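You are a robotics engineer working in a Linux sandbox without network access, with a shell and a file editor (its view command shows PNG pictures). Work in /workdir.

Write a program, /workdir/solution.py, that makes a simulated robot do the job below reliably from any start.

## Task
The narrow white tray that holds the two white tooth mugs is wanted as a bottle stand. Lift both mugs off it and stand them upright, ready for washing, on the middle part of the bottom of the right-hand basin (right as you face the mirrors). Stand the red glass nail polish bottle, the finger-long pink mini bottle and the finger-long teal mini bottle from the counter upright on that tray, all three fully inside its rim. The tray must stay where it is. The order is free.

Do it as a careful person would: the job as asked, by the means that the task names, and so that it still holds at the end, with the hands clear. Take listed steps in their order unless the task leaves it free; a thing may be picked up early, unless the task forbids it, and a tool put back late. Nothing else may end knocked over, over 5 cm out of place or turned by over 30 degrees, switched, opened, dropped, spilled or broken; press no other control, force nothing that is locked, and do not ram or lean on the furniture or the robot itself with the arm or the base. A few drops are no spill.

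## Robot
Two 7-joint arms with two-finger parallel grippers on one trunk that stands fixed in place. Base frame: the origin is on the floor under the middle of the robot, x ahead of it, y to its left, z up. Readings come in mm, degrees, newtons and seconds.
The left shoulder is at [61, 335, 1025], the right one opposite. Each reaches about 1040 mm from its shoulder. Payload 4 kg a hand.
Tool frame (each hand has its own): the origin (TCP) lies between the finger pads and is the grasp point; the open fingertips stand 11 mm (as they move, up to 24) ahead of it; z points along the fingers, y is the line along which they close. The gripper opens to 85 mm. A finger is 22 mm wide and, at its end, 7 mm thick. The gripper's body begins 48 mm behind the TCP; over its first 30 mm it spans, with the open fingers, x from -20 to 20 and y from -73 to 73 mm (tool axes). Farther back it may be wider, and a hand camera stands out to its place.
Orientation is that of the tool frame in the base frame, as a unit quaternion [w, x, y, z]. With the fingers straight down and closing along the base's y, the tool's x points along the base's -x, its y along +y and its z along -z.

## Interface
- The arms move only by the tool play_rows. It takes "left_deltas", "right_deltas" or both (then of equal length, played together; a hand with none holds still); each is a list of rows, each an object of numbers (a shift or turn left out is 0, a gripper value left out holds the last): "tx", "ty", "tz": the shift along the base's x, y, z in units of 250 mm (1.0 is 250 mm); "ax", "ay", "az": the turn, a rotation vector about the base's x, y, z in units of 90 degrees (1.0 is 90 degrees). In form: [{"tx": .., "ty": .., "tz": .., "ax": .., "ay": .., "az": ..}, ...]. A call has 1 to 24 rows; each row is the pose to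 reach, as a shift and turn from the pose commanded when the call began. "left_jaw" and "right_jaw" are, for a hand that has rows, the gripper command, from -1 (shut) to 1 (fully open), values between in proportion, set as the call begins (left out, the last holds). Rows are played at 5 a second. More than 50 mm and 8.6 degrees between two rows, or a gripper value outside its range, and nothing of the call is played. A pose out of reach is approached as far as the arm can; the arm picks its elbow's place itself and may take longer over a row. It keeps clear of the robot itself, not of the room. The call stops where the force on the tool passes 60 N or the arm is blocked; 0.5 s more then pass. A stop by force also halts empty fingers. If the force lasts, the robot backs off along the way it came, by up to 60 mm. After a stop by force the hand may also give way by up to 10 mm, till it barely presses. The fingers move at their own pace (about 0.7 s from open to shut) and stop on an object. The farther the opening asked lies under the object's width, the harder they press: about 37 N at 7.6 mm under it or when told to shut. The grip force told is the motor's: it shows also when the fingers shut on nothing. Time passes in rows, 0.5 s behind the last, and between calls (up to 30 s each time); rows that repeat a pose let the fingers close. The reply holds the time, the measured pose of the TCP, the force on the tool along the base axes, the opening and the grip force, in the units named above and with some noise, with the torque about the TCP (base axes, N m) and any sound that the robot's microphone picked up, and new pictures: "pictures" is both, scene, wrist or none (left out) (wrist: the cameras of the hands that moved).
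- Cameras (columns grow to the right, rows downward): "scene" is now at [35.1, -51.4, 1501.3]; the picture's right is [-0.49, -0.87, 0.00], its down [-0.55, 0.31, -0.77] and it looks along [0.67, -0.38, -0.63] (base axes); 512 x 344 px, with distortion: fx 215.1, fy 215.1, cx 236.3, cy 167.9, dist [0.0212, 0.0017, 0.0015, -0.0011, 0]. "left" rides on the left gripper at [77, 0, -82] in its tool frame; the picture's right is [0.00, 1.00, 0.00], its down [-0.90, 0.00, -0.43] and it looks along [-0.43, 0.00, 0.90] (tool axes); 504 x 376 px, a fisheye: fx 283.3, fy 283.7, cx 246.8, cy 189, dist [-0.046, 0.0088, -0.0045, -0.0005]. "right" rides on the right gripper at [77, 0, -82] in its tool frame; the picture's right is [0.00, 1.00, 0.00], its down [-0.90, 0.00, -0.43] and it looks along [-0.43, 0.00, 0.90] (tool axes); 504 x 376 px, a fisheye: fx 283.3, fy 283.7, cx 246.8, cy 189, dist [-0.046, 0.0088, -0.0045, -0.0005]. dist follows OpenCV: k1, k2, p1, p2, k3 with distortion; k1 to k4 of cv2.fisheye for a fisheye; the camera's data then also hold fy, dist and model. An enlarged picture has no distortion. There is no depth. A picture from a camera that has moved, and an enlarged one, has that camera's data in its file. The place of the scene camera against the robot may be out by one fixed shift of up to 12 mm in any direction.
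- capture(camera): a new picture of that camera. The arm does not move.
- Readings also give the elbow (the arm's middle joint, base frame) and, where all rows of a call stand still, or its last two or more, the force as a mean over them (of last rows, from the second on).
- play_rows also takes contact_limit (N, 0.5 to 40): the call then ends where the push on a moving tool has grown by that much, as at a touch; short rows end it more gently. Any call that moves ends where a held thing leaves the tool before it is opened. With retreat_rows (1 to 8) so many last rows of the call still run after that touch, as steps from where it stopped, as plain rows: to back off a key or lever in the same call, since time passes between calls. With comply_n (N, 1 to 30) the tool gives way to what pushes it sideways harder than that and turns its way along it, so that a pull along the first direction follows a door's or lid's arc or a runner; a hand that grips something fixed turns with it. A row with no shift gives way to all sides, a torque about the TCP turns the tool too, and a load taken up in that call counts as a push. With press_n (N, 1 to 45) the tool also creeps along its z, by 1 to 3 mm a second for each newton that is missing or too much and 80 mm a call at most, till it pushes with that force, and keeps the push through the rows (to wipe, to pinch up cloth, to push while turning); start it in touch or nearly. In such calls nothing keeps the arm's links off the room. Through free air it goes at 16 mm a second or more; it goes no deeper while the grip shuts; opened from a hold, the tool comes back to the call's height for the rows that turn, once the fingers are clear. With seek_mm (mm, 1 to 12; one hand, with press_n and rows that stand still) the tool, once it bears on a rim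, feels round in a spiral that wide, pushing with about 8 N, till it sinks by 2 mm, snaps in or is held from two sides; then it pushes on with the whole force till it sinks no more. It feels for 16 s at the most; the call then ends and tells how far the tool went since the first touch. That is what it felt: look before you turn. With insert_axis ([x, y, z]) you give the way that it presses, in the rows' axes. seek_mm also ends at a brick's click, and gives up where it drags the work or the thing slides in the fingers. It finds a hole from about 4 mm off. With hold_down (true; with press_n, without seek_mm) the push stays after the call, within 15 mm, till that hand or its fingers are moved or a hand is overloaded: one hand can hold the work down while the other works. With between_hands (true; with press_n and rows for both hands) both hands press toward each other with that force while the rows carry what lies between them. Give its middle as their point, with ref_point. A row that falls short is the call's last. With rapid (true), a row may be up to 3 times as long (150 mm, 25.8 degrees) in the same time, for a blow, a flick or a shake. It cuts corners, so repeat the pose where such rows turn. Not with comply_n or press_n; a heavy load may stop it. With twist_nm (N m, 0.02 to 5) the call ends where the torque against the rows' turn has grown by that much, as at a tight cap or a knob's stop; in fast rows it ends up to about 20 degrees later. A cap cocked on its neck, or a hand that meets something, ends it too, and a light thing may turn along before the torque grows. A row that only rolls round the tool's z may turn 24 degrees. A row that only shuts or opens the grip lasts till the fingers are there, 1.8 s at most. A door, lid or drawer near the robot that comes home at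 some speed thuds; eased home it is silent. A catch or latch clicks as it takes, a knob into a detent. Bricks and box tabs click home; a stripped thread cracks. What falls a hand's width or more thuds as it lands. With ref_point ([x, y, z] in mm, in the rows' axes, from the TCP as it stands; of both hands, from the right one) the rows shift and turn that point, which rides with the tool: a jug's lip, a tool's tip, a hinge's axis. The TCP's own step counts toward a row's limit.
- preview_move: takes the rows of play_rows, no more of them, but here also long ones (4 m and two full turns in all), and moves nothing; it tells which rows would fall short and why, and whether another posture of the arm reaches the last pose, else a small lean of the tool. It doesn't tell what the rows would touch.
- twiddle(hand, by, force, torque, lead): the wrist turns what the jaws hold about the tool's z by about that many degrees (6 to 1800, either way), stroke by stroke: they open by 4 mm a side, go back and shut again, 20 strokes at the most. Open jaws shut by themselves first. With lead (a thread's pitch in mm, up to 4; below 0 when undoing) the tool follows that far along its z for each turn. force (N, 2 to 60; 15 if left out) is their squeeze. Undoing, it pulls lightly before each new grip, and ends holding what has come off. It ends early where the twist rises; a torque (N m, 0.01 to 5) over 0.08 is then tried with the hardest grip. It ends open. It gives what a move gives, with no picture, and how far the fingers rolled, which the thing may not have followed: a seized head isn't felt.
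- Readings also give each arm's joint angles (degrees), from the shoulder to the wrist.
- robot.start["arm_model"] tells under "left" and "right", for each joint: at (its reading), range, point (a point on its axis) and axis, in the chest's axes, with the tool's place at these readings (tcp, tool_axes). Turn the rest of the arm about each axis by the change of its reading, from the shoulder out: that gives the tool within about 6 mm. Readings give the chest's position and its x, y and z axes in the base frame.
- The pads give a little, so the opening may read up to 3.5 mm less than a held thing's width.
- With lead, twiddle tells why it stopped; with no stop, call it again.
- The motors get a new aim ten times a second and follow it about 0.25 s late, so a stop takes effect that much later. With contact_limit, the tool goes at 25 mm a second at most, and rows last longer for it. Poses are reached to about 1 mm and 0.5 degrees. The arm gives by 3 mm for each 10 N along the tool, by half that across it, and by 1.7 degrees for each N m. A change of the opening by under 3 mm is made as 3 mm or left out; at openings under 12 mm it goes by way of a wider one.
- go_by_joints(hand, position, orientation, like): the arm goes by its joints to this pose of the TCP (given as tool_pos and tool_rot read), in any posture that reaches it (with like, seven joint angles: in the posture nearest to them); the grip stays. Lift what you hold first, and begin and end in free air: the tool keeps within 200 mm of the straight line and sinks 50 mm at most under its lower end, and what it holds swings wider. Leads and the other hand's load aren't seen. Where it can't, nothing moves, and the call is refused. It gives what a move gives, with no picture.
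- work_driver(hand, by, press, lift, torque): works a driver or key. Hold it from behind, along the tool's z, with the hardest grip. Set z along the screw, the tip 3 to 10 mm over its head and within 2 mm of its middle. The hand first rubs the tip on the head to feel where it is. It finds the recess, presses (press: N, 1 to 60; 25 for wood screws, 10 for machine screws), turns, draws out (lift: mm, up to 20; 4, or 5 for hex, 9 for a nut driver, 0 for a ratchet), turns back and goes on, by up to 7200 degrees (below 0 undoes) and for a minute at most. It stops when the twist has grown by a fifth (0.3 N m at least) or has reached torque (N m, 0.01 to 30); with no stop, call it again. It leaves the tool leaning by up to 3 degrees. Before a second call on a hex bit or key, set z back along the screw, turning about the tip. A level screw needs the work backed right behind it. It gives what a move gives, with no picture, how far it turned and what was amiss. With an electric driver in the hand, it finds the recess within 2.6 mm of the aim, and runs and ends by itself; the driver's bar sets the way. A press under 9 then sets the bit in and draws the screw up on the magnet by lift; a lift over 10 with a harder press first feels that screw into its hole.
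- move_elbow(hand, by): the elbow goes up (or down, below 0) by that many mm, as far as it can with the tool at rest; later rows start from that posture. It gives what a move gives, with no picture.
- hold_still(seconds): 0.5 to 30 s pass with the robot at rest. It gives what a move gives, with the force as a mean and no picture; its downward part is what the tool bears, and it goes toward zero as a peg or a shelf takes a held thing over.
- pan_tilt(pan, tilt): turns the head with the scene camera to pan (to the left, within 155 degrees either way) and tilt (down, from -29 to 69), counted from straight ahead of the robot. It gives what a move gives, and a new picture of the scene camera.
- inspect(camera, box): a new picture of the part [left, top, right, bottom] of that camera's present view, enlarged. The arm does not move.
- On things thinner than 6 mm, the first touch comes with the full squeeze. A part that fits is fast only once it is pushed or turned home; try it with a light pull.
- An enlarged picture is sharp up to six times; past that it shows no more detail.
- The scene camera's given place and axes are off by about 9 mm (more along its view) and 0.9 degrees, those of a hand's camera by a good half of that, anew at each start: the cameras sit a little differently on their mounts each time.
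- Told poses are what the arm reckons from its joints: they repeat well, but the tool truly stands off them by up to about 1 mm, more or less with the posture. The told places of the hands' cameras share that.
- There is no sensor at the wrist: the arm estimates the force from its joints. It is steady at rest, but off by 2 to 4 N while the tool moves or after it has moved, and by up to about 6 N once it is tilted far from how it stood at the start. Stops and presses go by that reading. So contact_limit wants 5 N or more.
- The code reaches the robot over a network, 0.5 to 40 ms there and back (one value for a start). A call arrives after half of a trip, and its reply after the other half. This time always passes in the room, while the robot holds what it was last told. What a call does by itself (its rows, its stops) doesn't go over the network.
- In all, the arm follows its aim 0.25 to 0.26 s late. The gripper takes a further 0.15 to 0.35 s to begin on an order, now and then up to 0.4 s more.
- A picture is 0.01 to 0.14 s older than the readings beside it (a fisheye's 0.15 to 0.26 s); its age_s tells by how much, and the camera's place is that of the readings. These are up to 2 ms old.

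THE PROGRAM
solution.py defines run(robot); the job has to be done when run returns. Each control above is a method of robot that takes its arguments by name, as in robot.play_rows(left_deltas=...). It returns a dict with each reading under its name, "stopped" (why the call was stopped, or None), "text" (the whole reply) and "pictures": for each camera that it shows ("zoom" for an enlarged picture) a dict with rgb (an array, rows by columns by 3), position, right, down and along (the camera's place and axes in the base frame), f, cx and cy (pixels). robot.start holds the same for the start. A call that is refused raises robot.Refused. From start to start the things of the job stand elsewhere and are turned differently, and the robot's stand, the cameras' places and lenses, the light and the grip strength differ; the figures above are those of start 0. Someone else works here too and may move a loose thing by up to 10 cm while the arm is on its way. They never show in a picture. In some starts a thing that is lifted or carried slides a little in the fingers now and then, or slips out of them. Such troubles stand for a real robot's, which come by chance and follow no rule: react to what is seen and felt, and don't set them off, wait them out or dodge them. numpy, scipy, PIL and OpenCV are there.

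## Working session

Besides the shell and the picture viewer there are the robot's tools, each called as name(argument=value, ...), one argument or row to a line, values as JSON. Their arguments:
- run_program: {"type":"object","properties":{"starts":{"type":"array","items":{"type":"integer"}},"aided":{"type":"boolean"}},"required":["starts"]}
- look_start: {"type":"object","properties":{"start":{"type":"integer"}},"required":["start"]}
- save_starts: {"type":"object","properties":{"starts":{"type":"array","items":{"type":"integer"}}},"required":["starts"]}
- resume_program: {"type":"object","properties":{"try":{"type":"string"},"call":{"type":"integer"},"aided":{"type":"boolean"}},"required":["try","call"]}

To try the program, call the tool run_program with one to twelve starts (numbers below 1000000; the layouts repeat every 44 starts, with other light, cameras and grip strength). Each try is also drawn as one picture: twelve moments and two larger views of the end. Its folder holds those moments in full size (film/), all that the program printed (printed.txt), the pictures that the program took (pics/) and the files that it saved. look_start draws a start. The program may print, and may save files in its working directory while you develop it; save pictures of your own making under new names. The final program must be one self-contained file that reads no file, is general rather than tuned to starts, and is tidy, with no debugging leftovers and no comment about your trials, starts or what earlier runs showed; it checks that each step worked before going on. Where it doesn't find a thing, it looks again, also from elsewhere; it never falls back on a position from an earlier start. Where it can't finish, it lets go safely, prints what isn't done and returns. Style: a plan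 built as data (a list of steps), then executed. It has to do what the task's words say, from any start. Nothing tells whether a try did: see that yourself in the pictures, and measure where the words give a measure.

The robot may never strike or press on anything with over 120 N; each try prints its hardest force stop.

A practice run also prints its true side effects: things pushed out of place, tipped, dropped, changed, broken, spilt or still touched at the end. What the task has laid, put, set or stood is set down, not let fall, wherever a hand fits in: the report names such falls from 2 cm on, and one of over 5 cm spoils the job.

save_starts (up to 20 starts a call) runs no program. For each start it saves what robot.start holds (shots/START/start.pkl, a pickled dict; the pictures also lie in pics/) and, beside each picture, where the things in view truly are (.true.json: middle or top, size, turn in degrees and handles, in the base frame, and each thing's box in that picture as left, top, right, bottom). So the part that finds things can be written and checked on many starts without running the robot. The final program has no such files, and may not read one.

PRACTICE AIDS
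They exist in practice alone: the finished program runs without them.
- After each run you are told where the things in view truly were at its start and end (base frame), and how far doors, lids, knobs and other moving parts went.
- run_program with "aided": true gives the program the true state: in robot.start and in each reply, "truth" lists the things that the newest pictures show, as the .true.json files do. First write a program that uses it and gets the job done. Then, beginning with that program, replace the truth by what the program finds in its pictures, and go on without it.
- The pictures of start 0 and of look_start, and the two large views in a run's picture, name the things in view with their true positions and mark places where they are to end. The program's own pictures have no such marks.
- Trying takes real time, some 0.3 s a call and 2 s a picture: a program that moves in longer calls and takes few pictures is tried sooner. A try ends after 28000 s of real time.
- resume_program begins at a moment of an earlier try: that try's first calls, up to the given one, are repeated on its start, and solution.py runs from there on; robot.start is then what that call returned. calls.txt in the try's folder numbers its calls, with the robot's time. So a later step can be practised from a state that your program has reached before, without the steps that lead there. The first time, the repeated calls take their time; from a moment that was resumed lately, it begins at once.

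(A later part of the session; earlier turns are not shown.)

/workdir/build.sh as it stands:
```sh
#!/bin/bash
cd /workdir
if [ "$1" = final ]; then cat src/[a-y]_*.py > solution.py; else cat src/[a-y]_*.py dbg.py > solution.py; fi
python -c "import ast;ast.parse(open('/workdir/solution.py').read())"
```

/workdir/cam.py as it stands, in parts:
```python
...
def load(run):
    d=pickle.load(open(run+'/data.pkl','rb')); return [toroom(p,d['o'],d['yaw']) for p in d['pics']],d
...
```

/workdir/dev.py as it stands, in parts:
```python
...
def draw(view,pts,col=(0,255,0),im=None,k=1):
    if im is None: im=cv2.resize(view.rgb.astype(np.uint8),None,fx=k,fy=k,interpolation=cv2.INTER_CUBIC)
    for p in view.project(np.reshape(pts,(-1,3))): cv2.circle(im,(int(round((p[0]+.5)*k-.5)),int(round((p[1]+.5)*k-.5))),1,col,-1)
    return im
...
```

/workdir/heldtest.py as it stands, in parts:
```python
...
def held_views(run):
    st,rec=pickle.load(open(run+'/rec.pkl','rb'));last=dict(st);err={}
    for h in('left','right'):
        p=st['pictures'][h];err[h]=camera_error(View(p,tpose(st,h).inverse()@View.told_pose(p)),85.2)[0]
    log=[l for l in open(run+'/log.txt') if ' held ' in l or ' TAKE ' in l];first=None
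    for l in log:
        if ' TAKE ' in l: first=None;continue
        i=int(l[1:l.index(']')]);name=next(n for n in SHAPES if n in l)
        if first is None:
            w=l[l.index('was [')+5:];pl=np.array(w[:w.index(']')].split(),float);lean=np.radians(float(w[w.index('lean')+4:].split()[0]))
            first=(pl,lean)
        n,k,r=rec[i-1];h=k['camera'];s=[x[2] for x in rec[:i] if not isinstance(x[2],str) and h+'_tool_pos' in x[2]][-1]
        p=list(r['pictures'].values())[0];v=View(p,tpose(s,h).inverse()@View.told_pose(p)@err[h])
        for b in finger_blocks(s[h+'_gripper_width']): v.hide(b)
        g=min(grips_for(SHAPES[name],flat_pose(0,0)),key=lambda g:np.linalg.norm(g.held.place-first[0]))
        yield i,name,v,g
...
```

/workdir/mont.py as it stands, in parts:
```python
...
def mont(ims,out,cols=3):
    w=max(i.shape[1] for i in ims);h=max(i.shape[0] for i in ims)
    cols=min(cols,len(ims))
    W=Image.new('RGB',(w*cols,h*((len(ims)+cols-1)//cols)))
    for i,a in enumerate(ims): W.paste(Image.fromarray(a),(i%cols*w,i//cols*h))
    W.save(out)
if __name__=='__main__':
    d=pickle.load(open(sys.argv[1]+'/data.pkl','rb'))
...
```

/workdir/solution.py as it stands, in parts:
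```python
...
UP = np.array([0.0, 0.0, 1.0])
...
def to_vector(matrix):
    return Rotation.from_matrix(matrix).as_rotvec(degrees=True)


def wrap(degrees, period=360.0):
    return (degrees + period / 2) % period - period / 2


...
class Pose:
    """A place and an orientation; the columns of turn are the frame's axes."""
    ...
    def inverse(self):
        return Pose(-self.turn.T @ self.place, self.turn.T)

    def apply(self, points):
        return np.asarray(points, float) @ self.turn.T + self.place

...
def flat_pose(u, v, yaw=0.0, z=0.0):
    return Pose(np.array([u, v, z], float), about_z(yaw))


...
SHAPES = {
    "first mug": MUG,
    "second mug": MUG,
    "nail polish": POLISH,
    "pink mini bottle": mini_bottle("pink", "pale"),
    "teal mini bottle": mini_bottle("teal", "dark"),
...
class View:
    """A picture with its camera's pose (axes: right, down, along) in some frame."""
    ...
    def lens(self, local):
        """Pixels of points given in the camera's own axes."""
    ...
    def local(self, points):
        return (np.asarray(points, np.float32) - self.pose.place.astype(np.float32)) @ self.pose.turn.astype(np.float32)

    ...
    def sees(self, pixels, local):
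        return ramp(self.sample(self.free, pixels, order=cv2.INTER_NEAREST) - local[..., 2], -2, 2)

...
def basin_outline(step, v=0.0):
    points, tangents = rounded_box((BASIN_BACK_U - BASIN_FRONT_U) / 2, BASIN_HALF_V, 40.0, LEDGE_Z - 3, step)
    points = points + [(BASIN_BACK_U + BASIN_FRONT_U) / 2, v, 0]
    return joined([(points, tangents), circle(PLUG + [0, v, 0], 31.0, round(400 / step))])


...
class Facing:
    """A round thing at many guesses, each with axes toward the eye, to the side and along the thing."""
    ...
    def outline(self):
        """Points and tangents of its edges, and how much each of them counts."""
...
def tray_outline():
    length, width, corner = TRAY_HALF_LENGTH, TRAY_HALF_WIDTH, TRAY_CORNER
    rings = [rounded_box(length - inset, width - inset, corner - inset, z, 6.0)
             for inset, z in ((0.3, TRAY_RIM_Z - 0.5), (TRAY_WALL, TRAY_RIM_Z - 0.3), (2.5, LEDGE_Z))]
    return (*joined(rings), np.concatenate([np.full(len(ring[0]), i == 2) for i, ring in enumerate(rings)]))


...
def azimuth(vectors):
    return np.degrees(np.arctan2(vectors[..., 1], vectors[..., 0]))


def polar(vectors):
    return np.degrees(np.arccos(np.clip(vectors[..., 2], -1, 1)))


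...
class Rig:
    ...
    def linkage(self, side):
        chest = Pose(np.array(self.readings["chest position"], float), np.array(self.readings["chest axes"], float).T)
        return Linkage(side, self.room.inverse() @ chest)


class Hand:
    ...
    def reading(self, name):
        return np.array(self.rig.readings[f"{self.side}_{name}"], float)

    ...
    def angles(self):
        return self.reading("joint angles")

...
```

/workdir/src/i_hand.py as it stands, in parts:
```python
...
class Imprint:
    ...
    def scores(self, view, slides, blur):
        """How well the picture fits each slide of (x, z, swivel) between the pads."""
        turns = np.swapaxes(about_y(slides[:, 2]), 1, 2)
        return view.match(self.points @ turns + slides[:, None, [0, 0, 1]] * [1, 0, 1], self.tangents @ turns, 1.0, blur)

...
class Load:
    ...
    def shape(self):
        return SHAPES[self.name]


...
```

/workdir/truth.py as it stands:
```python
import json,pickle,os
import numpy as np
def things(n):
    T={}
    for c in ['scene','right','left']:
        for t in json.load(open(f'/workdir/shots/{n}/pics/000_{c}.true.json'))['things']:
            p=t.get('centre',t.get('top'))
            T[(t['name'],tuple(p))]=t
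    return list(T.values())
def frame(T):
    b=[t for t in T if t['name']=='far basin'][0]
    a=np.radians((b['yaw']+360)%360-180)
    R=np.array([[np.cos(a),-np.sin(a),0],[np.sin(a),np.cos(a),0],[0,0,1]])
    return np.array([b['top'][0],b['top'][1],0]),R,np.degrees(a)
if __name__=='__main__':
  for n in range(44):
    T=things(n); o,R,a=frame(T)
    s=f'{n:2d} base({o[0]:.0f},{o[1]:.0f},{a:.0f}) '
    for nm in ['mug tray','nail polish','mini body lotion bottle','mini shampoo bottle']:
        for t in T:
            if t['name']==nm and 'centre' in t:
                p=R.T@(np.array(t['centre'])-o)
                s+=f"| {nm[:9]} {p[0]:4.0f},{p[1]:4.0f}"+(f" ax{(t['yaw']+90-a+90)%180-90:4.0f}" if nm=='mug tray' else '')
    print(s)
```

```bash
cd /workdir && df -h . | tail -1; du -sh runs/012_start0 runs/012_start0/*; cat > dbg.py <<'EOF'


# ======================================================================== development harness
import pickle, time, traceback
np.set_printoptions(precision=1, suppress=True, linewidth=170)
_LOG, _T0, _REC, _DRAW, _TRUTH, _G = [], time.time(), [], [], [], globals()
_print = print
def log(*a):
    _LOG.append(f"[{len(_REC)}] " + " ".join(f"{x:.2f}" if isinstance(x, float) else str(x) for x in a))
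    if _G.get("_ECHO"): _print(_LOG[-1])
def print(*a):
    log("PRINT", *a); _print(f"[{len(_REC)}]", *a)

class _Recorder:
    def __init__(s, robot): s.r, s.start, s.Refused = robot, robot.start, robot.Refused
    def __getattr__(s, name):
        def f(**k):
            try: reply = getattr(s.r, name)(**k)
            except s.r.Refused as e:
                _REC.append((name, k, str(e))); log("REFUSED", name, str(e)); raise
            _REC.append((name, k, reply))
            if reply.get("stopped"): log("STOPPED", name, reply["stopped"][:110])
            if reply.get("pictures") and "truth" in reply:
                t = reply["truth"]; _TRUTH[:] = t["things"] if isinstance(t, dict) else t
            for line in reply["text"].splitlines():
                if "sound" in line.lower() or "heard" in line.lower(): log("SOUND", line[:120])
            return reply
        return f

def _wrap(owner, name, after):
    inner = owner[name] if isinstance(owner, dict) else getattr(owner, name)
    def outer(*a, **k):
        t = time.time(); r = inner(*a, **k); after(r, time.time() - t, *a, **k); return r
    if isinstance(owner, dict): owner[name] = outer
    else: setattr(owner, name, outer)

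_TRUE_NAME = {"first mug": "tooth mug", "second mug": "tooth mug", "nail polish": "nail polish", "pink mini bottle": "mini body lotion bottle", "teal mini bottle": "mini shampoo bottle", "tray": "mug tray"}
def _true(name, middle):
    found = [(_JOB.rig.room.inverse().apply(t["centre"]), t) for t in _TRUTH if t["name"] == _TRUE_NAME[name] and "centre" in t]
    return min(found, key=lambda f: np.linalg.norm(f[0] - middle)) if found else (None, None)
def _err(name, middle):
    p, t = _true(name, middle)
    return "" if t is None else f"ERR {middle - p} tilt{t.get('tilt')}"
def _desc(v):
    z, x = v.tool.turn[:, 2], v.tool.turn[:, 0]
    return f"{v.side} sur{v.grip.surcharge:.0f} t{polar(-z):.0f}{'u' if x[2] <= 0 else 'o'} h{azimuth(z) if polar(-z) > 1 else azimuth(-x):.0f} c{v.cost:.1f} at{v.tool.place} empty{v.empty_way.ravel().round().astype(int).tolist()} loaded{v.loaded_way.ravel().round().astype(int).tolist()}"
def _mark(view, find, tag):
    if _G.get("_ECHO"): _DRAW.append((len(_REC), tag, view.picture, view.pose, view.free.copy(), find, list(_TRUTH), _JOB.rig.room))
def _name(shape): return next(n for n, s in SHAPES.items() if s is shape)
def _f(tag):
    def after(r, dt, view, *a, **k):
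        if r.score > 0.6 or len(a[2]) == 400:
            log(tag, _name(r.shape), r.pose.place, f"e{r.edges:.2f} c{r.colours:.2f} s{r.score:.2f}", _err(_name(r.shape), r.pose.apply(UP * r.shape.height / 2)))
            _mark(view, r, tag)
    return after
for _n, _t in (("find_standing", "stand"), ("find_lying", "lie")): _wrap(_G, _n, _f(_t))
def _tray(r, dt, view, *a):
    t = _true("tray", r[0].place)[1]
    log("tray", r[0].place, float(azimuth(r[0].turn[:, 0])), r[1], _err("tray", r[0].place + 2 * UP), "" if t is None else f"yaw {wrap(azimuth(_JOB.rig.room.turn @ r[0].turn[:, 0]) - t['yaw'] - 90, 180):.1f}")
    _mark(view, r[0], "tray")
_wrap(_G, "find_tray", _tray)
def _follow(r, dt, s, view):
    hand = next(h for h in _JOB.hands.values() if h.load); half = UP * hand.load.shape.height / 2
    d = r[0] @ s.held.inverse(); p, t = _true(hand.load.name, (hand.pose @ r[0]).apply(half)); text = ""
    if t: text = f"TRUE shift {hand.pose.inverse().apply(p) - s.held.apply(half)} tilt {t.get('tilt')} (est {polar((hand.pose @ r[0]).turn[:, 2]):.1f})"
    log("held", hand.load.name, f"n{len(s.points)} shift {r[0].apply(half) - s.held.apply(half)} swivel {to_vector(d.turn)[1]:.1f} q{r[1]:.2f} q0 {s.scores(view, np.zeros((1, 3)), 1.5)[0]:.2f} w{hand.width}", text)
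    _mark(view, (s.points, d), "held")
_wrap(Imprint, "follow", _follow)
def _imprint(r, dt, s, view, shape, held):
    hand = next(h for h in _JOB.hands.values() if h.load); half = UP * shape.height / 2
    p, t = _true(hand.load.name, (hand.pose @ held).apply(half))
    log("imprint", len(s.points), "" if t is None else f"TRUE shift {hand.pose.inverse().apply(p) - held.apply(half)} tilt {t.get('tilt')}")
    _mark(view, (s.points, flat_pose(0, 0)), "held")
_wrap(Imprint, "__init__", _imprint)
_wrap(_G, "find_vanity", lambda r, dt, *a: log("vanity", r[0].place, float(azimuth(r[0].turn[:, 0])), r[1]))
_wrap(_G, "refit_basin", lambda r, dt, view: (log("refit", r[0].place, float(azimuth(r[0].turn[:, 0])), r[1]), _mark(view, r[0], "basin")))
_wrap(_G, "camera_error", lambda r, dt, *a: log("camera", r[0].place, r[1]))
_wrap(_G, "make_plan", lambda r, dt, *a: log("PLAN", f"{dt:.0f}s", [(s.name[:6], *s.spot.place[:2].round().tolist()) for s in r if s.action == "leave"]))
_wrap(Router, "route", lambda r, dt, s, *a: (r is None or dt > 1.5 or len(r) > 2) and log("route", s.linkage.side, f"{dt:.1f}s", r and [x.pose.place.round().tolist() for x in r]))
_wrap(Hand, "swing", lambda r, dt, s, stop, *a: np.abs(stop.angles - s.angles).max() > 12 and log("posture off", stop.angles.round(), s.angles.round()))
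_wrap(Hand, "set_opening", lambda r, dt, s, w: w < 80 and log("opening", float(w), "->", s.width, "F", s.reading("ft_force"), s.pose.place))
_wrap(Hand, "glide", lambda r, dt, s, p, **k: (r or k.get("stride")) and log("glide", (r or "")[:25], s.pose.place - p.place, "F", s.reading("ft_force"), s.angles.round()))
_wrap(Job, "__init__", lambda r, dt, s, robot: _G.__setitem__("_JOB", s))
def _room(r, dt, s):
    t = [t for t in _TRUTH if t["name"] == "far basin"]
    log("room", s.rig.room.place, float(azimuth(s.rig.room.turn[:, 0])), f"TRUE at {s.rig.room.inverse().apply(t[0]['top'])} yaw {t[0]['yaw']}" if t else "")
_wrap(Job, "find_basin", _room)
_wrap(Job, "survey", lambda r, dt, s: log("SURVEY", f"{dt:.0f}s", {n[:6]: p.place.round().tolist() + [round(polar(p.turn[:, 2]))] for n, p in s.scene.things.items()}))
_wrap(Job, "go_to_take", lambda r, dt, s, name, spot: log("TAKE", name, _desc(r)))
_wrap(Job, "go_to_leave", lambda r, dt, s, hand, spot: log("LEAVE", hand.load.name, spot.place, _desc(r[0])))
_run = run
def run(robot):
    try: _run(_Recorder(robot))
    except Exception:
        if _G.get("_ECHO"): raise
        print(traceback.format_exc())
    if _G.get("_ECHO"): return
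    _print(f"calls {len(_REC)} real {time.time() - _T0:.0f}s")
    open("log.txt", "w").write("\n".join(_LOG) + "\n")
    pickle.dump((robot.start, _REC), open("rec.pkl", "wb"))
EOF
cat > replay.py <<'EOF'
"""python replay.py RUN LAST : re-run the run's own solution on its recorded replies; keeps drawn finds in finds.pkl"""
import sys,pickle,os
import numpy as np,cv2
class End(BaseException): pass
class Fake:
    class Refused(Exception): pass
    def __init__(s,run,last):
        s.start,s.rec=pickle.load(open(run+'/rec.pkl','rb'));s.i=0;s.last=min(last,len(s.rec))
    def __getattr__(s,name):
        def f(**k):
            if s.i>=s.last: raise End()
            n,a,r=s.rec[s.i];s.i+=1
            if n!=name: print('DIVERGED at',s.i,n,name);raise End()
            if isinstance(r,str): raise s.Refused(r)
            return r
        return f
def replay(run,last=10**6,src=None,echo=False):
    import types
    m=types.ModuleType('sol');sys.modules['sol']=m;G=m.__dict__
    exec(compile(open(src or run+'/solution.py').read(),'sol','exec'),G);G['_ECHO']=True
    if not echo: G['_print']=lambda *a:None
    try: G['run'](Fake(run,last))
    except End: pass
    return G
if __name__=='__main__':
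    run=sys.argv[1];G=replay(run,int(sys.argv[2]) if len(sys.argv)>2 else 10**6)
    out=[]
    for i,tag,pic,pose,free,f,truth,room in G['_DRAW']:
        d=dict(i=i,tag=tag,pic=pic,pose=(pose.place,pose.turn),free=free,truth=truth,room=(room.place,room.turn))
        if tag=='held': d.update(name=tag,points=f[0],fit=(f[1].place,f[1].turn))
        elif hasattr(f,'shape'): d.update(name=G['_name'](f.shape),fit=(f.pose.place,f.pose.turn),e=f.edges,c=f.colours)
        else: d.update(name=tag,fit=(f.place,f.turn))
        out.append(d)
    pickle.dump(out,open(run+'/finds.pkl','wb'));print(len(out),'finds')
EOF
cat > showf.py <<'EOF'
from dev import *
def overlay(d,fit=None,col=(0,255,0),im=None):
    v=View(d['pic'],Pose(*d['pose']));p=fit or Pose(*d['fit']);v.free=d['free']
    if im is None:
        im=v.rgb.copy();m=d['free']<5000;im[m]=im[m]*0.85+np.array([0,0,35]);im=im.clip(0,255).astype(np.uint8)
    if d['tag']=='tray': pts=tray_outline()[0]@p.turn.T+p.place*[1,1,0]
    elif d['tag']=='basin': pts=p.apply(basin_outline(10)[0])
    elif d['tag']=='held': pts=p.apply(d['points'])
    else:
        o=Facing(v,SHAPES[d['name']],p.place[None],p.turn[None,:,2]).outline();loc=v.local(o[0]);pts=o[0][(o[2]*v.sees(v.lens(loc),loc))>0.2]
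    draw(v,pts,col,im);cv2.putText(im,f"{d['i']} {d['tag']}",(5,20),0,0.6,(255,255,0),2);return im
if __name__=='__main__':
    F=pickle.load(open(sys.argv[1]+'/finds.pkl','rb'));idx=list(map(int,sys.argv[2:]))
    mont([overlay(d) for d in F if d['i'] in idx],'v/a.png',3)
EOF
cat mont.py; ./build.sh; export OMP_NUM_THREADS=1 OPENBLAS_NUM_THREADS=1
python - <<'EOF'
import replay
G=replay.replay('runs/012_start0',20,'solution.py',True)
EOF
```

```text
/dev/vda        252G  1.8G   80G   3% /
204M	runs/012_start0
import sys,pickle,numpy as np
from PIL import Image
def mont(ims,out,cols=3):
    w=max(i.shape[1] for i in ims);h=max(i.shape[0] for i in ims)
    cols=min(cols,len(ims))
    W=Image.new('RGB',(w*cols,h*((len(ims)+cols-1)//cols)))
    for i,a in enumerate(ims): W.paste(Image.fromarray(a),(i%cols*w,i//cols*h))
    W.save(out)
if __name__=='__main__':
    d=pickle.load(open(sys.argv[1]+'/data.pkl','rb'))
    idx=list(map(int,sys.argv[2:])) or range(len(d['pics']))
    mont([d['pics'][i]['rgb'] for i in idx],'/workdir/v/a.png')
[0] camera [1.2 0.6 2.8] 1.14
[0] camera [ -4.7   0.  -11.9] 1.11
[0] vanity [ 673.8 -160.5    0. ] 0.71 0.62
[2] posture off [103.  13.  85.  92.  -0.  52. 158.] [141. -25.  79.  94.  58.  75. 114.]
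[4] refit [-7.8 -2.1  0. ] -0.71 0.58
[4] room [ 666.  -162.6    0. ] 0.00 
DIVERGED at 5 play_rows go_by_joints
```

run_program(
  starts=[0,1],
  aided=true,
)

```text
start 0: the program ran to its end; ended at 788 s after 501 calls; force stops 0; side effects: none; picture: runs/015_start0/film.png
truly, at the start (base frame, mm): tooth mug middle [835.0, -82.0, 967.0], turned 118.0 degrees; far basin top [662.0, -165.0, 827.0], turned -180.0 degrees; tooth mug middle [894.0, -51.0, 967.0], turned 118.0 degrees; nail polish middle [799.0, -535.0, 848.0], turned 161.0 degrees; mug tray middle [865.0, -66.0, 931.0], turned 118.0 degrees; mini body lotion bottle middle [679.0, -569.0, 859.0], turned 87.0 degrees; mini shampoo bottle middle [590.0, -561.0, 859.0], turned -130.0 degrees
truly, at the end (base frame, mm): tooth mug middle [703.0, -284.0, 864.0], turned 61.0 degrees; far basin top [662.0, -165.0, 827.0], turned -180.0 degrees; tooth mug middle [649.0, -217.0, 864.0], turned 57.0 degrees; nail polish middle [830.0, -91.0, 964.0], turned 122.0 degrees; mug tray middle [865.0, -66.0, 931.0], turned 118.0 degrees; mini body lotion bottle middle [908.0, -53.0, 975.0], turned 45.0 degrees; mug tray top [865.0, -66.0, 929.0], turned 118.0 degrees; mini shampoo bottle middle [863.0, -57.0, 975.0], turned -94.0 degrees
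truly, parts that move: far tap lever turns from 0 (shut) to 25 (open) degrees: -0 at the start, -0 to -0 on the way, -0 at the end; far basin pop-up plug slides from -9 (shut) to 3 (open) mm: -9 at the start, -9 to -9 on the way, -9 at the end; hair dryer button slides from 0 (shut) to 2 (open) mm: -0 at the start, -0 to -0 on the way, -0 at the end; near tap lever turns from 0 (shut) to 25 (open) degrees: -0 at the start, -0 to -0 on the way, -0 at the end; near basin pop-up plug slides from -9 (shut) to 3 (open) mm: -9 at the start, -9 to -9 on the way, -9 at the end; mirror door turns from 0 (shut) to 100 (open) degrees: 0 at the start, 0 to 0 on the way, 0 at the end
[133] the fingers did not shut on the nail polish
[202] the fingers did not shut on the nail polish
[253] the fingers did not shut on the nail polish
[304] the fingers did not shut on the nail polish
[371] the nail polish met something 12 mm above its place
[501] Everything is in place.
calls 501 real 702s

start 1: the program ran to its end; ended at 702 s after 397 calls; force stops 0; side effects: none; picture: runs/015_start1/film.png
truly, at the start (base frame, mm): tooth mug middle [843.0, -16.0, 967.0], turned -98.0 degrees; far basin top [612.0, -115.0, 827.0], turned 180.0 degrees; tooth mug middle [776.0, -7.0, 967.0], turned -98.0 degrees; nail polish middle [725.0, -597.0, 848.0], turned -67.0 degrees; mug tray middle [808.0, -11.0, 931.0], turned -98.0 degrees; mini body lotion bottle middle [604.0, -642.0, 859.0], turned -154.0 degrees; mini shampoo bottle middle [631.0, -513.0, 859.0], turned -2.0 degrees; near basin pop-up plug middle [650.0, 575.0, 843.0], slid to -9.0 (shut -9.0, open 3.0)
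truly, at the end (base frame, mm): tooth mug middle [591.0, -163.0, 864.0], turned -153.0 degrees; far basin top [612.0, -115.0, 827.0], turned 180.0 degrees; tooth mug middle [645.0, -234.0, 864.0], turned -128.0 degrees; nail polish middle [596.0, -53.0, 861.0], turned -141.0 degrees; mug tray middle [808.0, -11.0, 931.0], turned -98.0 degrees; mini body lotion bottle middle [855.0, -26.0, 975.0], turned -92.0 degrees; mug tray top [808.0, -11.0, 929.0], turned -98.0 degrees; mini shampoo bottle middle [631.0, -513.0, 859.0], turned -2.0 degrees
truly, parts that move: near basin pop-up plug slides from -9 (shut) to 3 (open) mm: -9 at the start, -9 to -9 on the way, -9 at the end; far tap lever turns from 0 (shut) to 25 (open) degrees: -0 at the start, -0 to -0 on the way, -0 at the end; far basin pop-up plug slides from -9 (shut) to 3 (open) mm: -9 at the start, -9 to -9 on the way, -9 at the end; mirror door turns from 0 (shut) to 100 (open) degrees: 0 at the start, 0 to 0 on the way, 0 at the end; hair dryer button slides from 0 (shut) to 2 (open) mm: -0 at the start, -0 to -0 on the way, -0 at the end; near tap lever turns from 0 (shut) to 25 (open) degrees: -0 at the start, -0 to -0 on the way, -0 at the end
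[24] the first mug isn't where it was expected
[107] the second mug isn't where it was expected
[134] the fingers did not shut on the nail polish
[198] the fingers did not shut on the nail polish
[232] the fingers did not shut on the nail polish
[284] the nail polish met something 8 mm above its place
[347] the nail polish can't be got at
[395] the nail polish can't be got at
[397] Not in place: nail polish, teal mini bottle
calls 397 real 580s
```

```bash
cd /workdir && grep -v -E "stand nail polish \[ *1[23].\.. -6|route|^\[[0-9]+\] (opening [1-9]|STOPPED)" runs/015_start0/log.txt | cut -c1-210 | head -150
```

```text
[0] camera [1.2 0.6 2.8] 1.14
[0] camera [ -4.7   0.  -11.9] 1.11
[0] vanity [ 673.8 -160.5    0. ] 0.71 0.62
[4] refit [-7.8 -2.5  0. ] -0.71 0.60
[4] room [ 666.  -163.1    0. ] -0.00 TRUE at [ -4.   -1.9 827. ] yaw -180.0
[9] stand first mug [167.2  81.7 929. ] e0.85 c1.00 s2.36 ERR [-1.8  0.7 -0.5] tilt0
[9] stand first mug [225.7 112.7 929. ] e0.67 c1.00 s1.86 ERR [-2.3  0.7 -0.5] tilt0
[9] stand first mug [143.3 -49.3 929. ] e0.23 c0.91 s0.65 ERR [ -25.7 -130.4   -0.5] tilt0
[9] stand first mug [225.9 112.8 929. ] e0.79 c0.63 s2.19 ERR [-2.2  0.7 -0.5] tilt0
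[9] tray [194.8  98.  929. ] 28.04 0.59 ERR [-4.2  0.9  0. ] tilt0 yaw 0.0
[9] tray [196.3 100.3 929. ] 26.08 0.53 ERR [-2.7  3.3  0. ] tilt0 yaw -1.9
[15] stand nail polish [ 135.5 -368.8  813. ] e0.67 c0.81 s1.73 ERR [2.5 3.1 0. ] tilt0
[15] stand pink mini bottle [  14.9 -402.7  813. ] e0.64 c0.81 s1.68 ERR [1.9 3.2 0. ] tilt0
[15] stand teal mini bottle [ -74.8 -395.   813. ] e0.61 c0.70 s1.54 ERR [1.2 3.  0. ] tilt0
[15] SURVEY 12s {'first ': [167.0, 82.0, 929.0, 0], 'second': [226.0, 113.0, 929.0, 0], 'nail p': [135.0, -369.0, 813.0, 0], 'pink m': [15.0, -403.0, 813.0, 0], 'teal m': [-75.0, -395.0, 813.0, 0]}
[15] PLAN 11s [('first ', 38.0, -116.0), ('second', -18.0, -52.0), ('pink m', 47.0, -9.0), ('nail p', -47.0, 9.0), ('teal m', 0.0, 0.0)]
[17] TAKE first mug right sur4 t36u h-27 c4.7 at[ 150.2   62.6 1004.8] empty[-34, 17, 53, -68, 34, 105] loaded[0, 0, 22, -102, 51, 74]
[20] stand first mug [170.5  81.4 929. ] e0.68 c1.00 s1.88 ERR [ 1.5  0.3 -0.5] tilt0
[23] stand first mug [171.9  81.2 929. ] e0.58 c1.00 s1.60 ERR [ 2.8  0.1 -0.5] tilt0
[25] opening 0.00 -> 9.60 F [ 0.  -1.8  0.3] [ 154.3   62.3 1004.8]
[27] imprint 373 TRUE shift [-0.  -1.9 -0.7] tilt 1
[29] glide it was held back by 3 mm [-0.2  0.6 -2.9] F [-0.4 -1.  -1.6] [ 24.  60. -18.  25.  47.  77. 116.]
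[32] held first mug n373 shift [-0.1  0.  -0.5] swivel -0.0 q0.35 q0 0.31 w9.6 TRUE shift [-0.3 -0.8 -1.1] tilt 1 (est 0.1)
[36] held first mug n373 shift [-2.1  0.   2.5] swivel -5.5 q0.22 q0 0.06 w8.8 TRUE shift [-1.9 -0.6  2. ] tilt 4 (est 5.4)
[40] held first mug n373 shift [-2.2  0.   2.5] swivel -4.7 q0.25 q0 0.07 w8.8 TRUE shift [-2.5 -1.4  1.5] tilt 5 (est 5.0)
[40] LEAVE first mug [  38. -116.  827.] right sur4 t36u h-77 c2.5 at[  12.4 -115.3  902.8] empty[-9, 37, 53, -18, 74, 105] loaded[0, 0, 60, 0, 0, 130]
[43] glide stopped in row 12 (right  [0.3 0.1 8.1] F [-0.1 -1.2  0.6] [22. 52.  1. 62. 36. 75. 66.]
[48] stand first mug [  38.2 -120.6  827. ] e0.68 c1.00 s1.89 ERR [1.2 0.3 0.5] tilt0
[51] TAKE second mug left sur0 t54o h-40 c4.9 at[225.9 112.8 981. ] empty[-48, 41, 15, -97, 81, 31] loaded[0, 0, 22, -122, -26, 72]
[54] stand first mug [227.8 112.1 929. ] e0.75 c1.00 s2.07 ERR [-0.2  0.  -0.5] tilt0
[57] stand first mug [228.4 112.3 929. ] e0.72 c1.00 s2.01 ERR [ 0.3  0.2 -0.5] tilt0
[59] opening 0.00 -> 58.40 F [-0.2  0.3 -0.1] [228.6 112.  981.1]
[61] imprint 360 TRUE shift [ 0.1 -1.  -0.6] tilt 0
[65] held second mug n360 shift [-0.1  0.  -0. ] swivel -0.2 q0.66 q0 0.65 w58.4 TRUE shift [ 0.4 -0.6 -0.4] tilt 0 (est 0.4)
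[69] held second mug n360 shift [ 0.3  0.  -2.7] swivel -1.2 q0.43 q0 0.32 w58.4 TRUE shift [-0.5 -0.2 -0.7] tilt 0 (est 1.4)
[73] held second mug n360 shift [ 0.3  0.  -2. ] swivel -1.2 q0.45 q0 0.36 w58.4 TRUE shift [-0.8 -0.1 -0.5] tilt 1 (est 0.3)
[73] LEAVE second mug [-18. -52. 827.] left sur0 t54o h-100 c3.6 at[-18. -52. 879.] empty[9, 52, 38, 18, 104, 76] loaded[0, 0, 22, 18, 100, 95]
[76] glide stopped in row 11 (left h [ 0.5 -0.   8.3] F [ 1.2 -1.9 -1.4] [ 21.  73. -14.  36. -46.  64.  95.]
[81] stand first mug [-17.1 -53.2 827. ] e0.66 c1.00 s1.83 ERR [-0.1  0.7  0.5] tilt0
[85] tray [197.5  97.3 929. ] 27.35 0.73 ERR [-1.6  0.3  0. ] tilt0 yaw -0.7
[88] TAKE pink mini bottle right sur0 t46o h60 c3.6 at[  14.9 -402.7  868. ] empty[-23, -40, 45, -47, -81, 90] loaded[0, 0, 60, 0, 0, 130]
[91] stand pink mini bottle [  13.7 -403.5  813. ] e0.66 c0.85 s1.75 ERR [0.7 2.5 0. ] tilt0
[94] stand pink mini bottle [  13.5 -403.7  813. ] e0.60 c0.65 s1.50 ERR [0.4 2.2 0. ] tilt0
[96] opening 0.00 -> 29.10 F [ 1.2 -1.9  0.2] [  13.2 -403.3  868.8]
[98] imprint 310 TRUE shift [-2.  -0.2 -0.9] tilt 0
[102] held pink mini bottle n310 shift [ 1.   0.  -0.9] swivel 0.6 q0.64 q0 0.44 w29.1 TRUE shift [-2.3 -0.4 -1.3] tilt 0 (est 0.7)
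[106] held pink mini bottle n310 shift [-1.   0.  -0.1] swivel -0.7 q0.64 q0 0.51 w29.1 TRUE shift [-2.2  0.1 -0.7] tilt 0 (est 0.7)
[110] held pink mini bottle n310 shift [-1.   0.  -0.1] swivel -0.8 q0.58 q0 0.48 w29.1 TRUE shift [-2.9  0.3 -0.6] tilt 0 (est 1.1)
[110] LEAVE pink mini bottle [243.4 110.9 929. ] right sur0 t46o h17 c2.6 at[243.4 110.9 984. ] empty[-45, -14, 45, -135, -14, 65] loaded[0, 0, 22, -122, 26, 72]
[113] glide stopped in row 12 (right  [0.1 0.5 7.9] F [ 0.9 -0.1 -0.2] [  9.  62. -32.  39.  42.  39. -19.]
[118] stand pink mini bottle [245.2 112.2 929. ] e0.60 c1.00 s1.77 ERR [3.2 2.1 0. ] tilt0
[122] stand pink mini bottle [247.4 112.2 929. ] e0.63 c1.00 s1.81 ERR [5.4 2.2 0. ] tilt0
[122] tray [202.8 100.4 929. ] 28.88 0.63 ERR [3.8 3.4 0. ] tilt0 yaw 0.9
[124] TAKE nail polish right sur0 t30o h0 c0.5 at[ 135.5 -368.8  866. ] empty[-32, 0, 56, -65, 0, 113] loaded[0, 0, 60, -45, 0, 138]
[127] stand nail polish [ 135.1 -371.   813. ] e0.48 c0.66 s1.30 ERR [2.1 0.9 0. ] tilt0
[130] stand nail polish [ 134.7 -371.1  813. ] e0.48 c0.71 s1.34 ERR [1.7 0.8 0. ] tilt0
[132] opening 0.00 -> 27.60 F [ 1.  -0.5  1.9] [ 135.3 -371.7  867. ]
[133] PRINT the fingers did not shut on the nail polish
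[141] stand pink mini bottle [244.1 111.6 929. ] e0.63 c0.99 s1.81 ERR [2.1 1.6 0. ] tilt0
[141] stand pink mini bottle [243.9 111.5 929. ] e0.62 c0.99 s1.80 ERR [1.9 1.4 0. ] tilt0
[143] stand first mug [-18.1 -53.  827. ] e0.79 c1.00 s2.20 ERR [-1.1  1.   0.5] tilt0
[143] stand first mug [-13.5   3.2 827. ] e0.27 c1.00 s0.74 ERR [ 3.5 57.1  0.5] tilt0
[143] stand first mug [  36.5 -119.9  827. ] e0.78 c0.96 s2.18 ERR [-0.6  1.   0.5] tilt0
[143] stand first mug [ -2.1   1.2 827. ] e0.45 c1.00 s1.24 ERR [14.8 55.2  0.5] tilt0
[149] stand nail polish [ -87.4 -402.1  813. ] e0.25 c0.41 s0.74 ERR [-220.4  -31.2    0. ] tilt0
[149] stand nail polish [ 135.  -368.9  813. ] e0.65 c0.83 s1.71 ERR [1.9 2.  0. ] tilt0
[149] stand teal mini bottle [ -74.6 -395.7  813. ] e0.64 c0.71 s1.60 ERR [1.4 2.3 0. ] tilt0
[153] stand pink mini bottle [246.7 112.1 929. ] e0.64 c1.00 s1.85 ERR [4.7 2.1 0. ] tilt0
[153] tray [202.3  99.8 929. ] 27.48 0.60 ERR [3.3 2.7 0. ] tilt0 yaw -0.5
[153] SURVEY 24s {'pink m': [247.0, 112.0, 929.0, 0], 'first ': [-18.0, -53.0, 827.0, 0], 'second': [36.0, -120.0, 827.0, 0], 'nail p': [135.0, -369.0, 813.0, 0], 'teal m': [-75.0, -396.0, 813.0, 0]}
[153] PLAN 3s [('teal m', 0.0, 9.0), ('nail p', -47.0, -9.0)]
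[156] stand pink mini bottle [247.1 112.2 929. ] e0.63 c1.00 s1.82 ERR [5.1 2.1 0. ] tilt0
[156] tray [203.1  99.4 929. ] 25.74 0.61 ERR [4.  2.3 0. ] tilt0 yaw -2.3
[157] TAKE teal mini bottle right sur0 t38u h-30 c1.7 at[ -74.6 -395.7  868. ] empty[-35, 20, 51, -69, 40, 102] loaded[0, 0, 60, 0, 0, 130]
[160] stand teal mini bottle [ -74.2 -398.1  813. ] e0.61 c0.99 s1.78 ERR [ 1.8 -0.2  0. ] tilt0
[163] stand teal mini bottle [ -73.5 -398.5  813. ] e0.57 c1.00 s1.73 ERR [ 2.5 -0.6  0. ] tilt0
[165] opening 0.00 -> 29.10 F [-0.2 -0.6 -1.5] [ -73.7 -398.7  868.2]
[167] imprint 395 TRUE shift [ 2.  -0.5 -1.3] tilt 0
[171] held teal mini bottle n395 shift [0.5 0.  0.2] swivel 0.0 q0.55 q0 0.42 w29.1 TRUE shift [ 2.  -0.7 -1.4] tilt 0 (est 0.1)
[175] held teal mini bottle n395 shift [-0.1  0.   0.2] swivel 0.0 q0.49 q0 0.48 w29.1 TRUE shift [ 1.4 -0.8 -0.6] tilt 0 (est 0.1)
[179] held teal mini bottle n395 shift [0.  0.  0.2] swivel 0.1 q0.42 q0 0.41 w29.1 TRUE shift [ 1.8 -0.6 -0.5] tilt 0 (est 0.1)
[179] LEAVE teal mini bottle [199.2 107.5 929. ] right sur0 t38u h6 c2.5 at[199.2 107.5 984. ] empty[-40, -4, 51, -80, -8, 102] loaded[0, 0, 22, -77, -8, 121]
[182] glide stopped in row 12 (right  [-0.  -0.6  8. ] F [ 1.9 -1.   0. ] [  9.  66. -62.  36.  76.  63. 141.]
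[187] stand teal mini bottle [199.9 107.5 929. ] e0.63 c1.00 s1.81 ERR [2.9 1.5 0. ] tilt0
[191] stand pink mini bottle [245.7 111.5 929. ] e0.39 c0.29 s0.87 ERR [3.6 1.5 0. ] tilt0
[191] stand teal mini bottle [199.9 107.2 929. ] e0.67 c0.99 s1.88 ERR [2.9 1.1 0. ] tilt0
[191] tray [198.9  98.4 929. ] 27.36 0.57 ERR [-0.1  1.4  0. ] tilt0 yaw -0.6
[193] TAKE nail polish right sur0 t30o h40 c0.5 at[ 135.  -368.9  866. ] empty[-25, -21, 56, -50, -42, 113] loaded[0, 0, 22, -83, -70, 85]
[196] stand nail polish [ 135.4 -368.2  813. ] e0.40 c0.81 s1.30 ERR [2.4 2.7 0. ] tilt0
[199] stand nail polish [ 134.5 -369.2  813. ] e0.61 c0.71 s1.55 ERR [1.4 1.7 0. ] tilt0
[201] opening 0.00 -> 26.80 F [ 1.1 -0.3  2.8] [ 134.8 -369.6  868. ]
[202] PRINT the fingers did not shut on the nail polish
[210] stand pink mini bottle [246.5  -3.2 925. ] e0.31 c0.32 s0.76 ERR [   4.5 -113.3   -4. ] tilt0
[210] stand teal mini bottle [197.4 107.2 929. ] e0.63 c0.98 s1.80 ERR [0.3 1.2 0. ] tilt0
[210] stand teal mini bottle [197.5 107.3 929. ] e0.65 c0.97 s1.83 ERR [0.5 1.2 0. ] tilt0
[212] stand first mug [-18.1 -52.8 827. ] e0.83 c1.00 s2.29 ERR [-1.2  1.2  0.5] tilt0
[212] stand first mug [ -2.1   1.5 827. ] e0.47 c1.00 s1.30 ERR [14.9 55.4  0.5] tilt0
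[212] stand first mug [  36.3 -119.6  827. ] e0.77 c0.96 s2.14 ERR [-0.8  1.3  0.5] tilt0
[212] stand first mug [ -2.2   1.4 827. ] e0.42 c1.00 s1.17 ERR [14.7 55.3  0.5] tilt0
[218] stand nail polish [ 132.7 -370.1  813. ] e0.65 c0.82 s1.71 ERR [1.7 1.8 0. ] tilt0
[223] lie pink mini bottle [ 231.5 -119.2  940.3] e0.29 c0.33 s0.73 ERR [  -8.4 -275.2  -34.7] tilt0
[223] stand pink mini bottle [248.1  -3.7 925. ] e0.32 c0.31 s0.76 ERR [   6.  -113.7   -4. ] tilt0
[223] lie pink mini bottle [ 232.9 -104.6  940.3] e0.31 c0.32 s0.76 ERR [  -8.6 -168.6  -34.7] tilt0
[223] stand pink mini bottle [236.4 114.5 929. ] e0.31 c0.24 s0.69 ERR [-5.6  4.4  0. ] tilt0
[223] lie pink mini bottle [207.  167.2 940.3] e0.25 c0.33 s0.67 ERR [-75.4  35.2 -34.7] tilt0
[225] stand pink mini bottle [-24.8 -99.4 827. ] e0.22 c0.33 s0.63 ERR [-266.8 -209.5 -102. ] tilt0
[225] lie pink mini bottle [  53.6 -100.6  842.3] e0.23 c0.33 s0.64 ERR [-174.4 -166.9 -132.7] tilt0
[225] lie pink mini bottle [ 58.  147.3 858.3] e0.21 c0.33 s0.61 ERR [-161.1   77.1 -116.7] tilt0
[231] lie pink mini bottle [ -83.1 -620.7  828.3] e0.20 c0.43 s0.68 ERR [-325.3 -684.7 -146.7] tilt0
[231] lie pink mini bottle [  -5.9 -335.4  828.3] e0.24 c0.33 s0.66 ERR [-293.9 -444.3 -146.7] tilt0
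[231] lie pink mini bottle [ 244.6 -478.4  828.3] e0.25 c0.33 s0.67 ERR [   2.8 -634.5 -146.7] tilt0
[231] lie pink mini bottle [ 176.4 -334.3  828.3] e0.26 c0.33 s0.68 ERR [-111.6 -445.  -146.7] tilt0
[236] lie pink mini bottle [ 229.7 -139.2  940.3] e0.31 c0.33 s0.77 ERR [  -5.3 -294.7  -34.7] tilt0
[236] stand pink mini bottle [243.9   5.3 925. ] e0.28 c0.33 s0.72 ERR [   1.9 -104.7   -4. ] tilt0
[236] lie pink mini bottle [207.7  -6.  940.3] e0.39 c0.31 s0.88 ERR [   9.1 -100.7  -34.7] tilt0
[236] stand pink mini bottle [245.7 114.3 929. ] e0.46 c0.56 s1.19 ERR [3.7 4.2 0. ] tilt0
[236] lie pink mini bottle [313.1 153.7 940.3] e0.34 c0.46 s0.91 ERR [ 32.2  19.1 -34.7] tilt0
[239] stand teal mini bottle [201.  108.2 929. ] e0.65 c0.97 s1.83 ERR [3.9 2.2 0. ] tilt0
[239] stand pink mini bottle [247.6 113.  929. ] e0.47 c0.40 s1.07 ERR [5.6 3.  0. ] tilt0
[239] tray [202.5 101.2 929. ] 28.96 0.58 ERR [3.5 4.1 0. ] tilt0 yaw 1.0
[239] SURVEY 42s {'teal m': [201.0, 108.0, 929.0, 0], 'first ': [-18.0, -53.0, 827.0, 0], 'second': [36.0, -120.0, 827.0, 0], 'nail p': [133.0, -370.0, 813.0, 0], 'pink m': [248.0, 113.0, 929.0, 0]}
[239] PLAN 0s [('nail p', -47.0, 9.0)]
[242] stand teal mini bottle [201.3 108.4 929. ] e0.65 c0.95 s1.81 ERR [4.3 2.3 0. ] tilt0
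[242] stand pink mini bottle [247.6 113.  929. ] e0.50 c0.40 s1.12 ERR [5.6 3.  0. ] tilt0
[242] tray [202.8 101.9 929. ] 27.92 0.59 ERR [3.8 4.8 0. ] tilt0 yaw -0.1
[244] TAKE nail polish right sur0 t30u h0 c0.5 at[ 132.7 -370.1  866. ] empty[-32, 0, 56, -65, 0, 113] loaded[0, 0, 60, -45, 0, 138]
[247] stand nail polish [ 132.2 -371.5  813. ] e0.49 c0.80 s1.44 ERR [1.2 0.5 0. ] tilt0
[250] stand nail polish [ 133.1 -371.4  813. ] e0.49 c0.83 s1.46 ERR [2.1 0.5 0. ] tilt0
[252] opening 0.00 -> 27.60 F [ 0.9 -0.9  1.9] [ 133.8 -371.5  867.6]
[253] PRINT the fingers did not shut on the nail polish
[261] stand pink mini bottle [247.7  -3.8 925. ] e0.30 c0.31 s0.73 ERR [   5.6 -113.8   -4. ] tilt0
[261] stand pink mini bottle [242.9 111.6 929. ] e0.35 c0.26 s0.77 ERR [0.9 1.5 0. ] tilt0
[261] stand teal mini bottle [198.1 107.5 929. ] e0.64 c0.98 s1.82 ERR [1.1 1.4 0. ] tilt0
[261] stand teal mini bottle [198.  107.5 929. ] e0.63 c0.98 s1.80 ERR [1.  1.4 0. ] tilt0
[263] stand first mug [-17.9 -52.8 827. ] e0.81 c1.00 s2.25 ERR [-0.9  1.1  0.5] tilt0
[263] stand first mug [ -2.1   1.5 827. ] e0.47 c1.00 s1.32 ERR [14.9 55.4  0.5] tilt0
[263] stand first mug [  36.7 -119.7  827. ] e0.80 c0.96 s2.23 ERR [-0.3  1.2  0.5] tilt0
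[263] stand first mug [ -2.2   1.4 827. ] e0.42 c1.00 s1.18 ERR [14.8 55.3  0.5] tilt0
[269] stand nail polish [ 129.7 -370.7  813. ] e0.67 c0.79 s1.73 ERR [0.6 0.3 0. ] tilt0
[274] lie pink mini bottle [ 228.  -210.9  940.3] e0.29 c0.33 s0.73 ERR [ -16.  -275.   -34.7] tilt0
[274] stand pink mini bottle [249.4  -3.9 925. ] e0.29 c0.31 s0.72 ERR [   7.3 -114.    -4. ] tilt0
[274] lie pink mini bottle [ 232.9 -103.8  940.3] e0.29 c0.33 s0.74 ERR [  -8.7 -167.9  -34.7] tilt0
[274] stand pink mini bottle [236.5 115.2 929. ] e0.30 c0.24 s0.68 ERR [-5.5  5.1  0. ] tilt0
[274] lie pink mini bottle [220.3 142.5 944.3] e0.32 c0.29 s0.74 ERR [-61.7   9.6 -30.7] tilt0
[276] stand pink mini bottle [-23.8 -99.2 827. ] e0.22 c0.33 s0.63 ERR [-265.8 -209.3 -102. ] tilt0
[276] lie pink mini bottle [-63.  -63.9 842.3] e0.24 c0.33 s0.65 ERR [-305.  -127.9 -132.7] tilt0
[276] lie pink mini bottle [ 57.3 147.4 858.2] e0.22 c0.33 s0.62 ERR [-161.4   77.  -116.8] tilt0
[282] lie pink mini bottle [-116.4 -622.3  828.3] e0.22 c0.31 s0.61 ERR [-312.9 -739.3 -146.7] tilt0
[282] lie pink mini bottle [  -6.7 -336.9  828.3] e0.27 c0.33 s0.70 ERR [-294.7 -445.1 -146.7] tilt0
[282] lie pink mini bottle [ 242.9 -480.1  828.3] e0.25 c0.33 s0.67 ERR [   0.9 -636.2 -146.7] tilt0
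```

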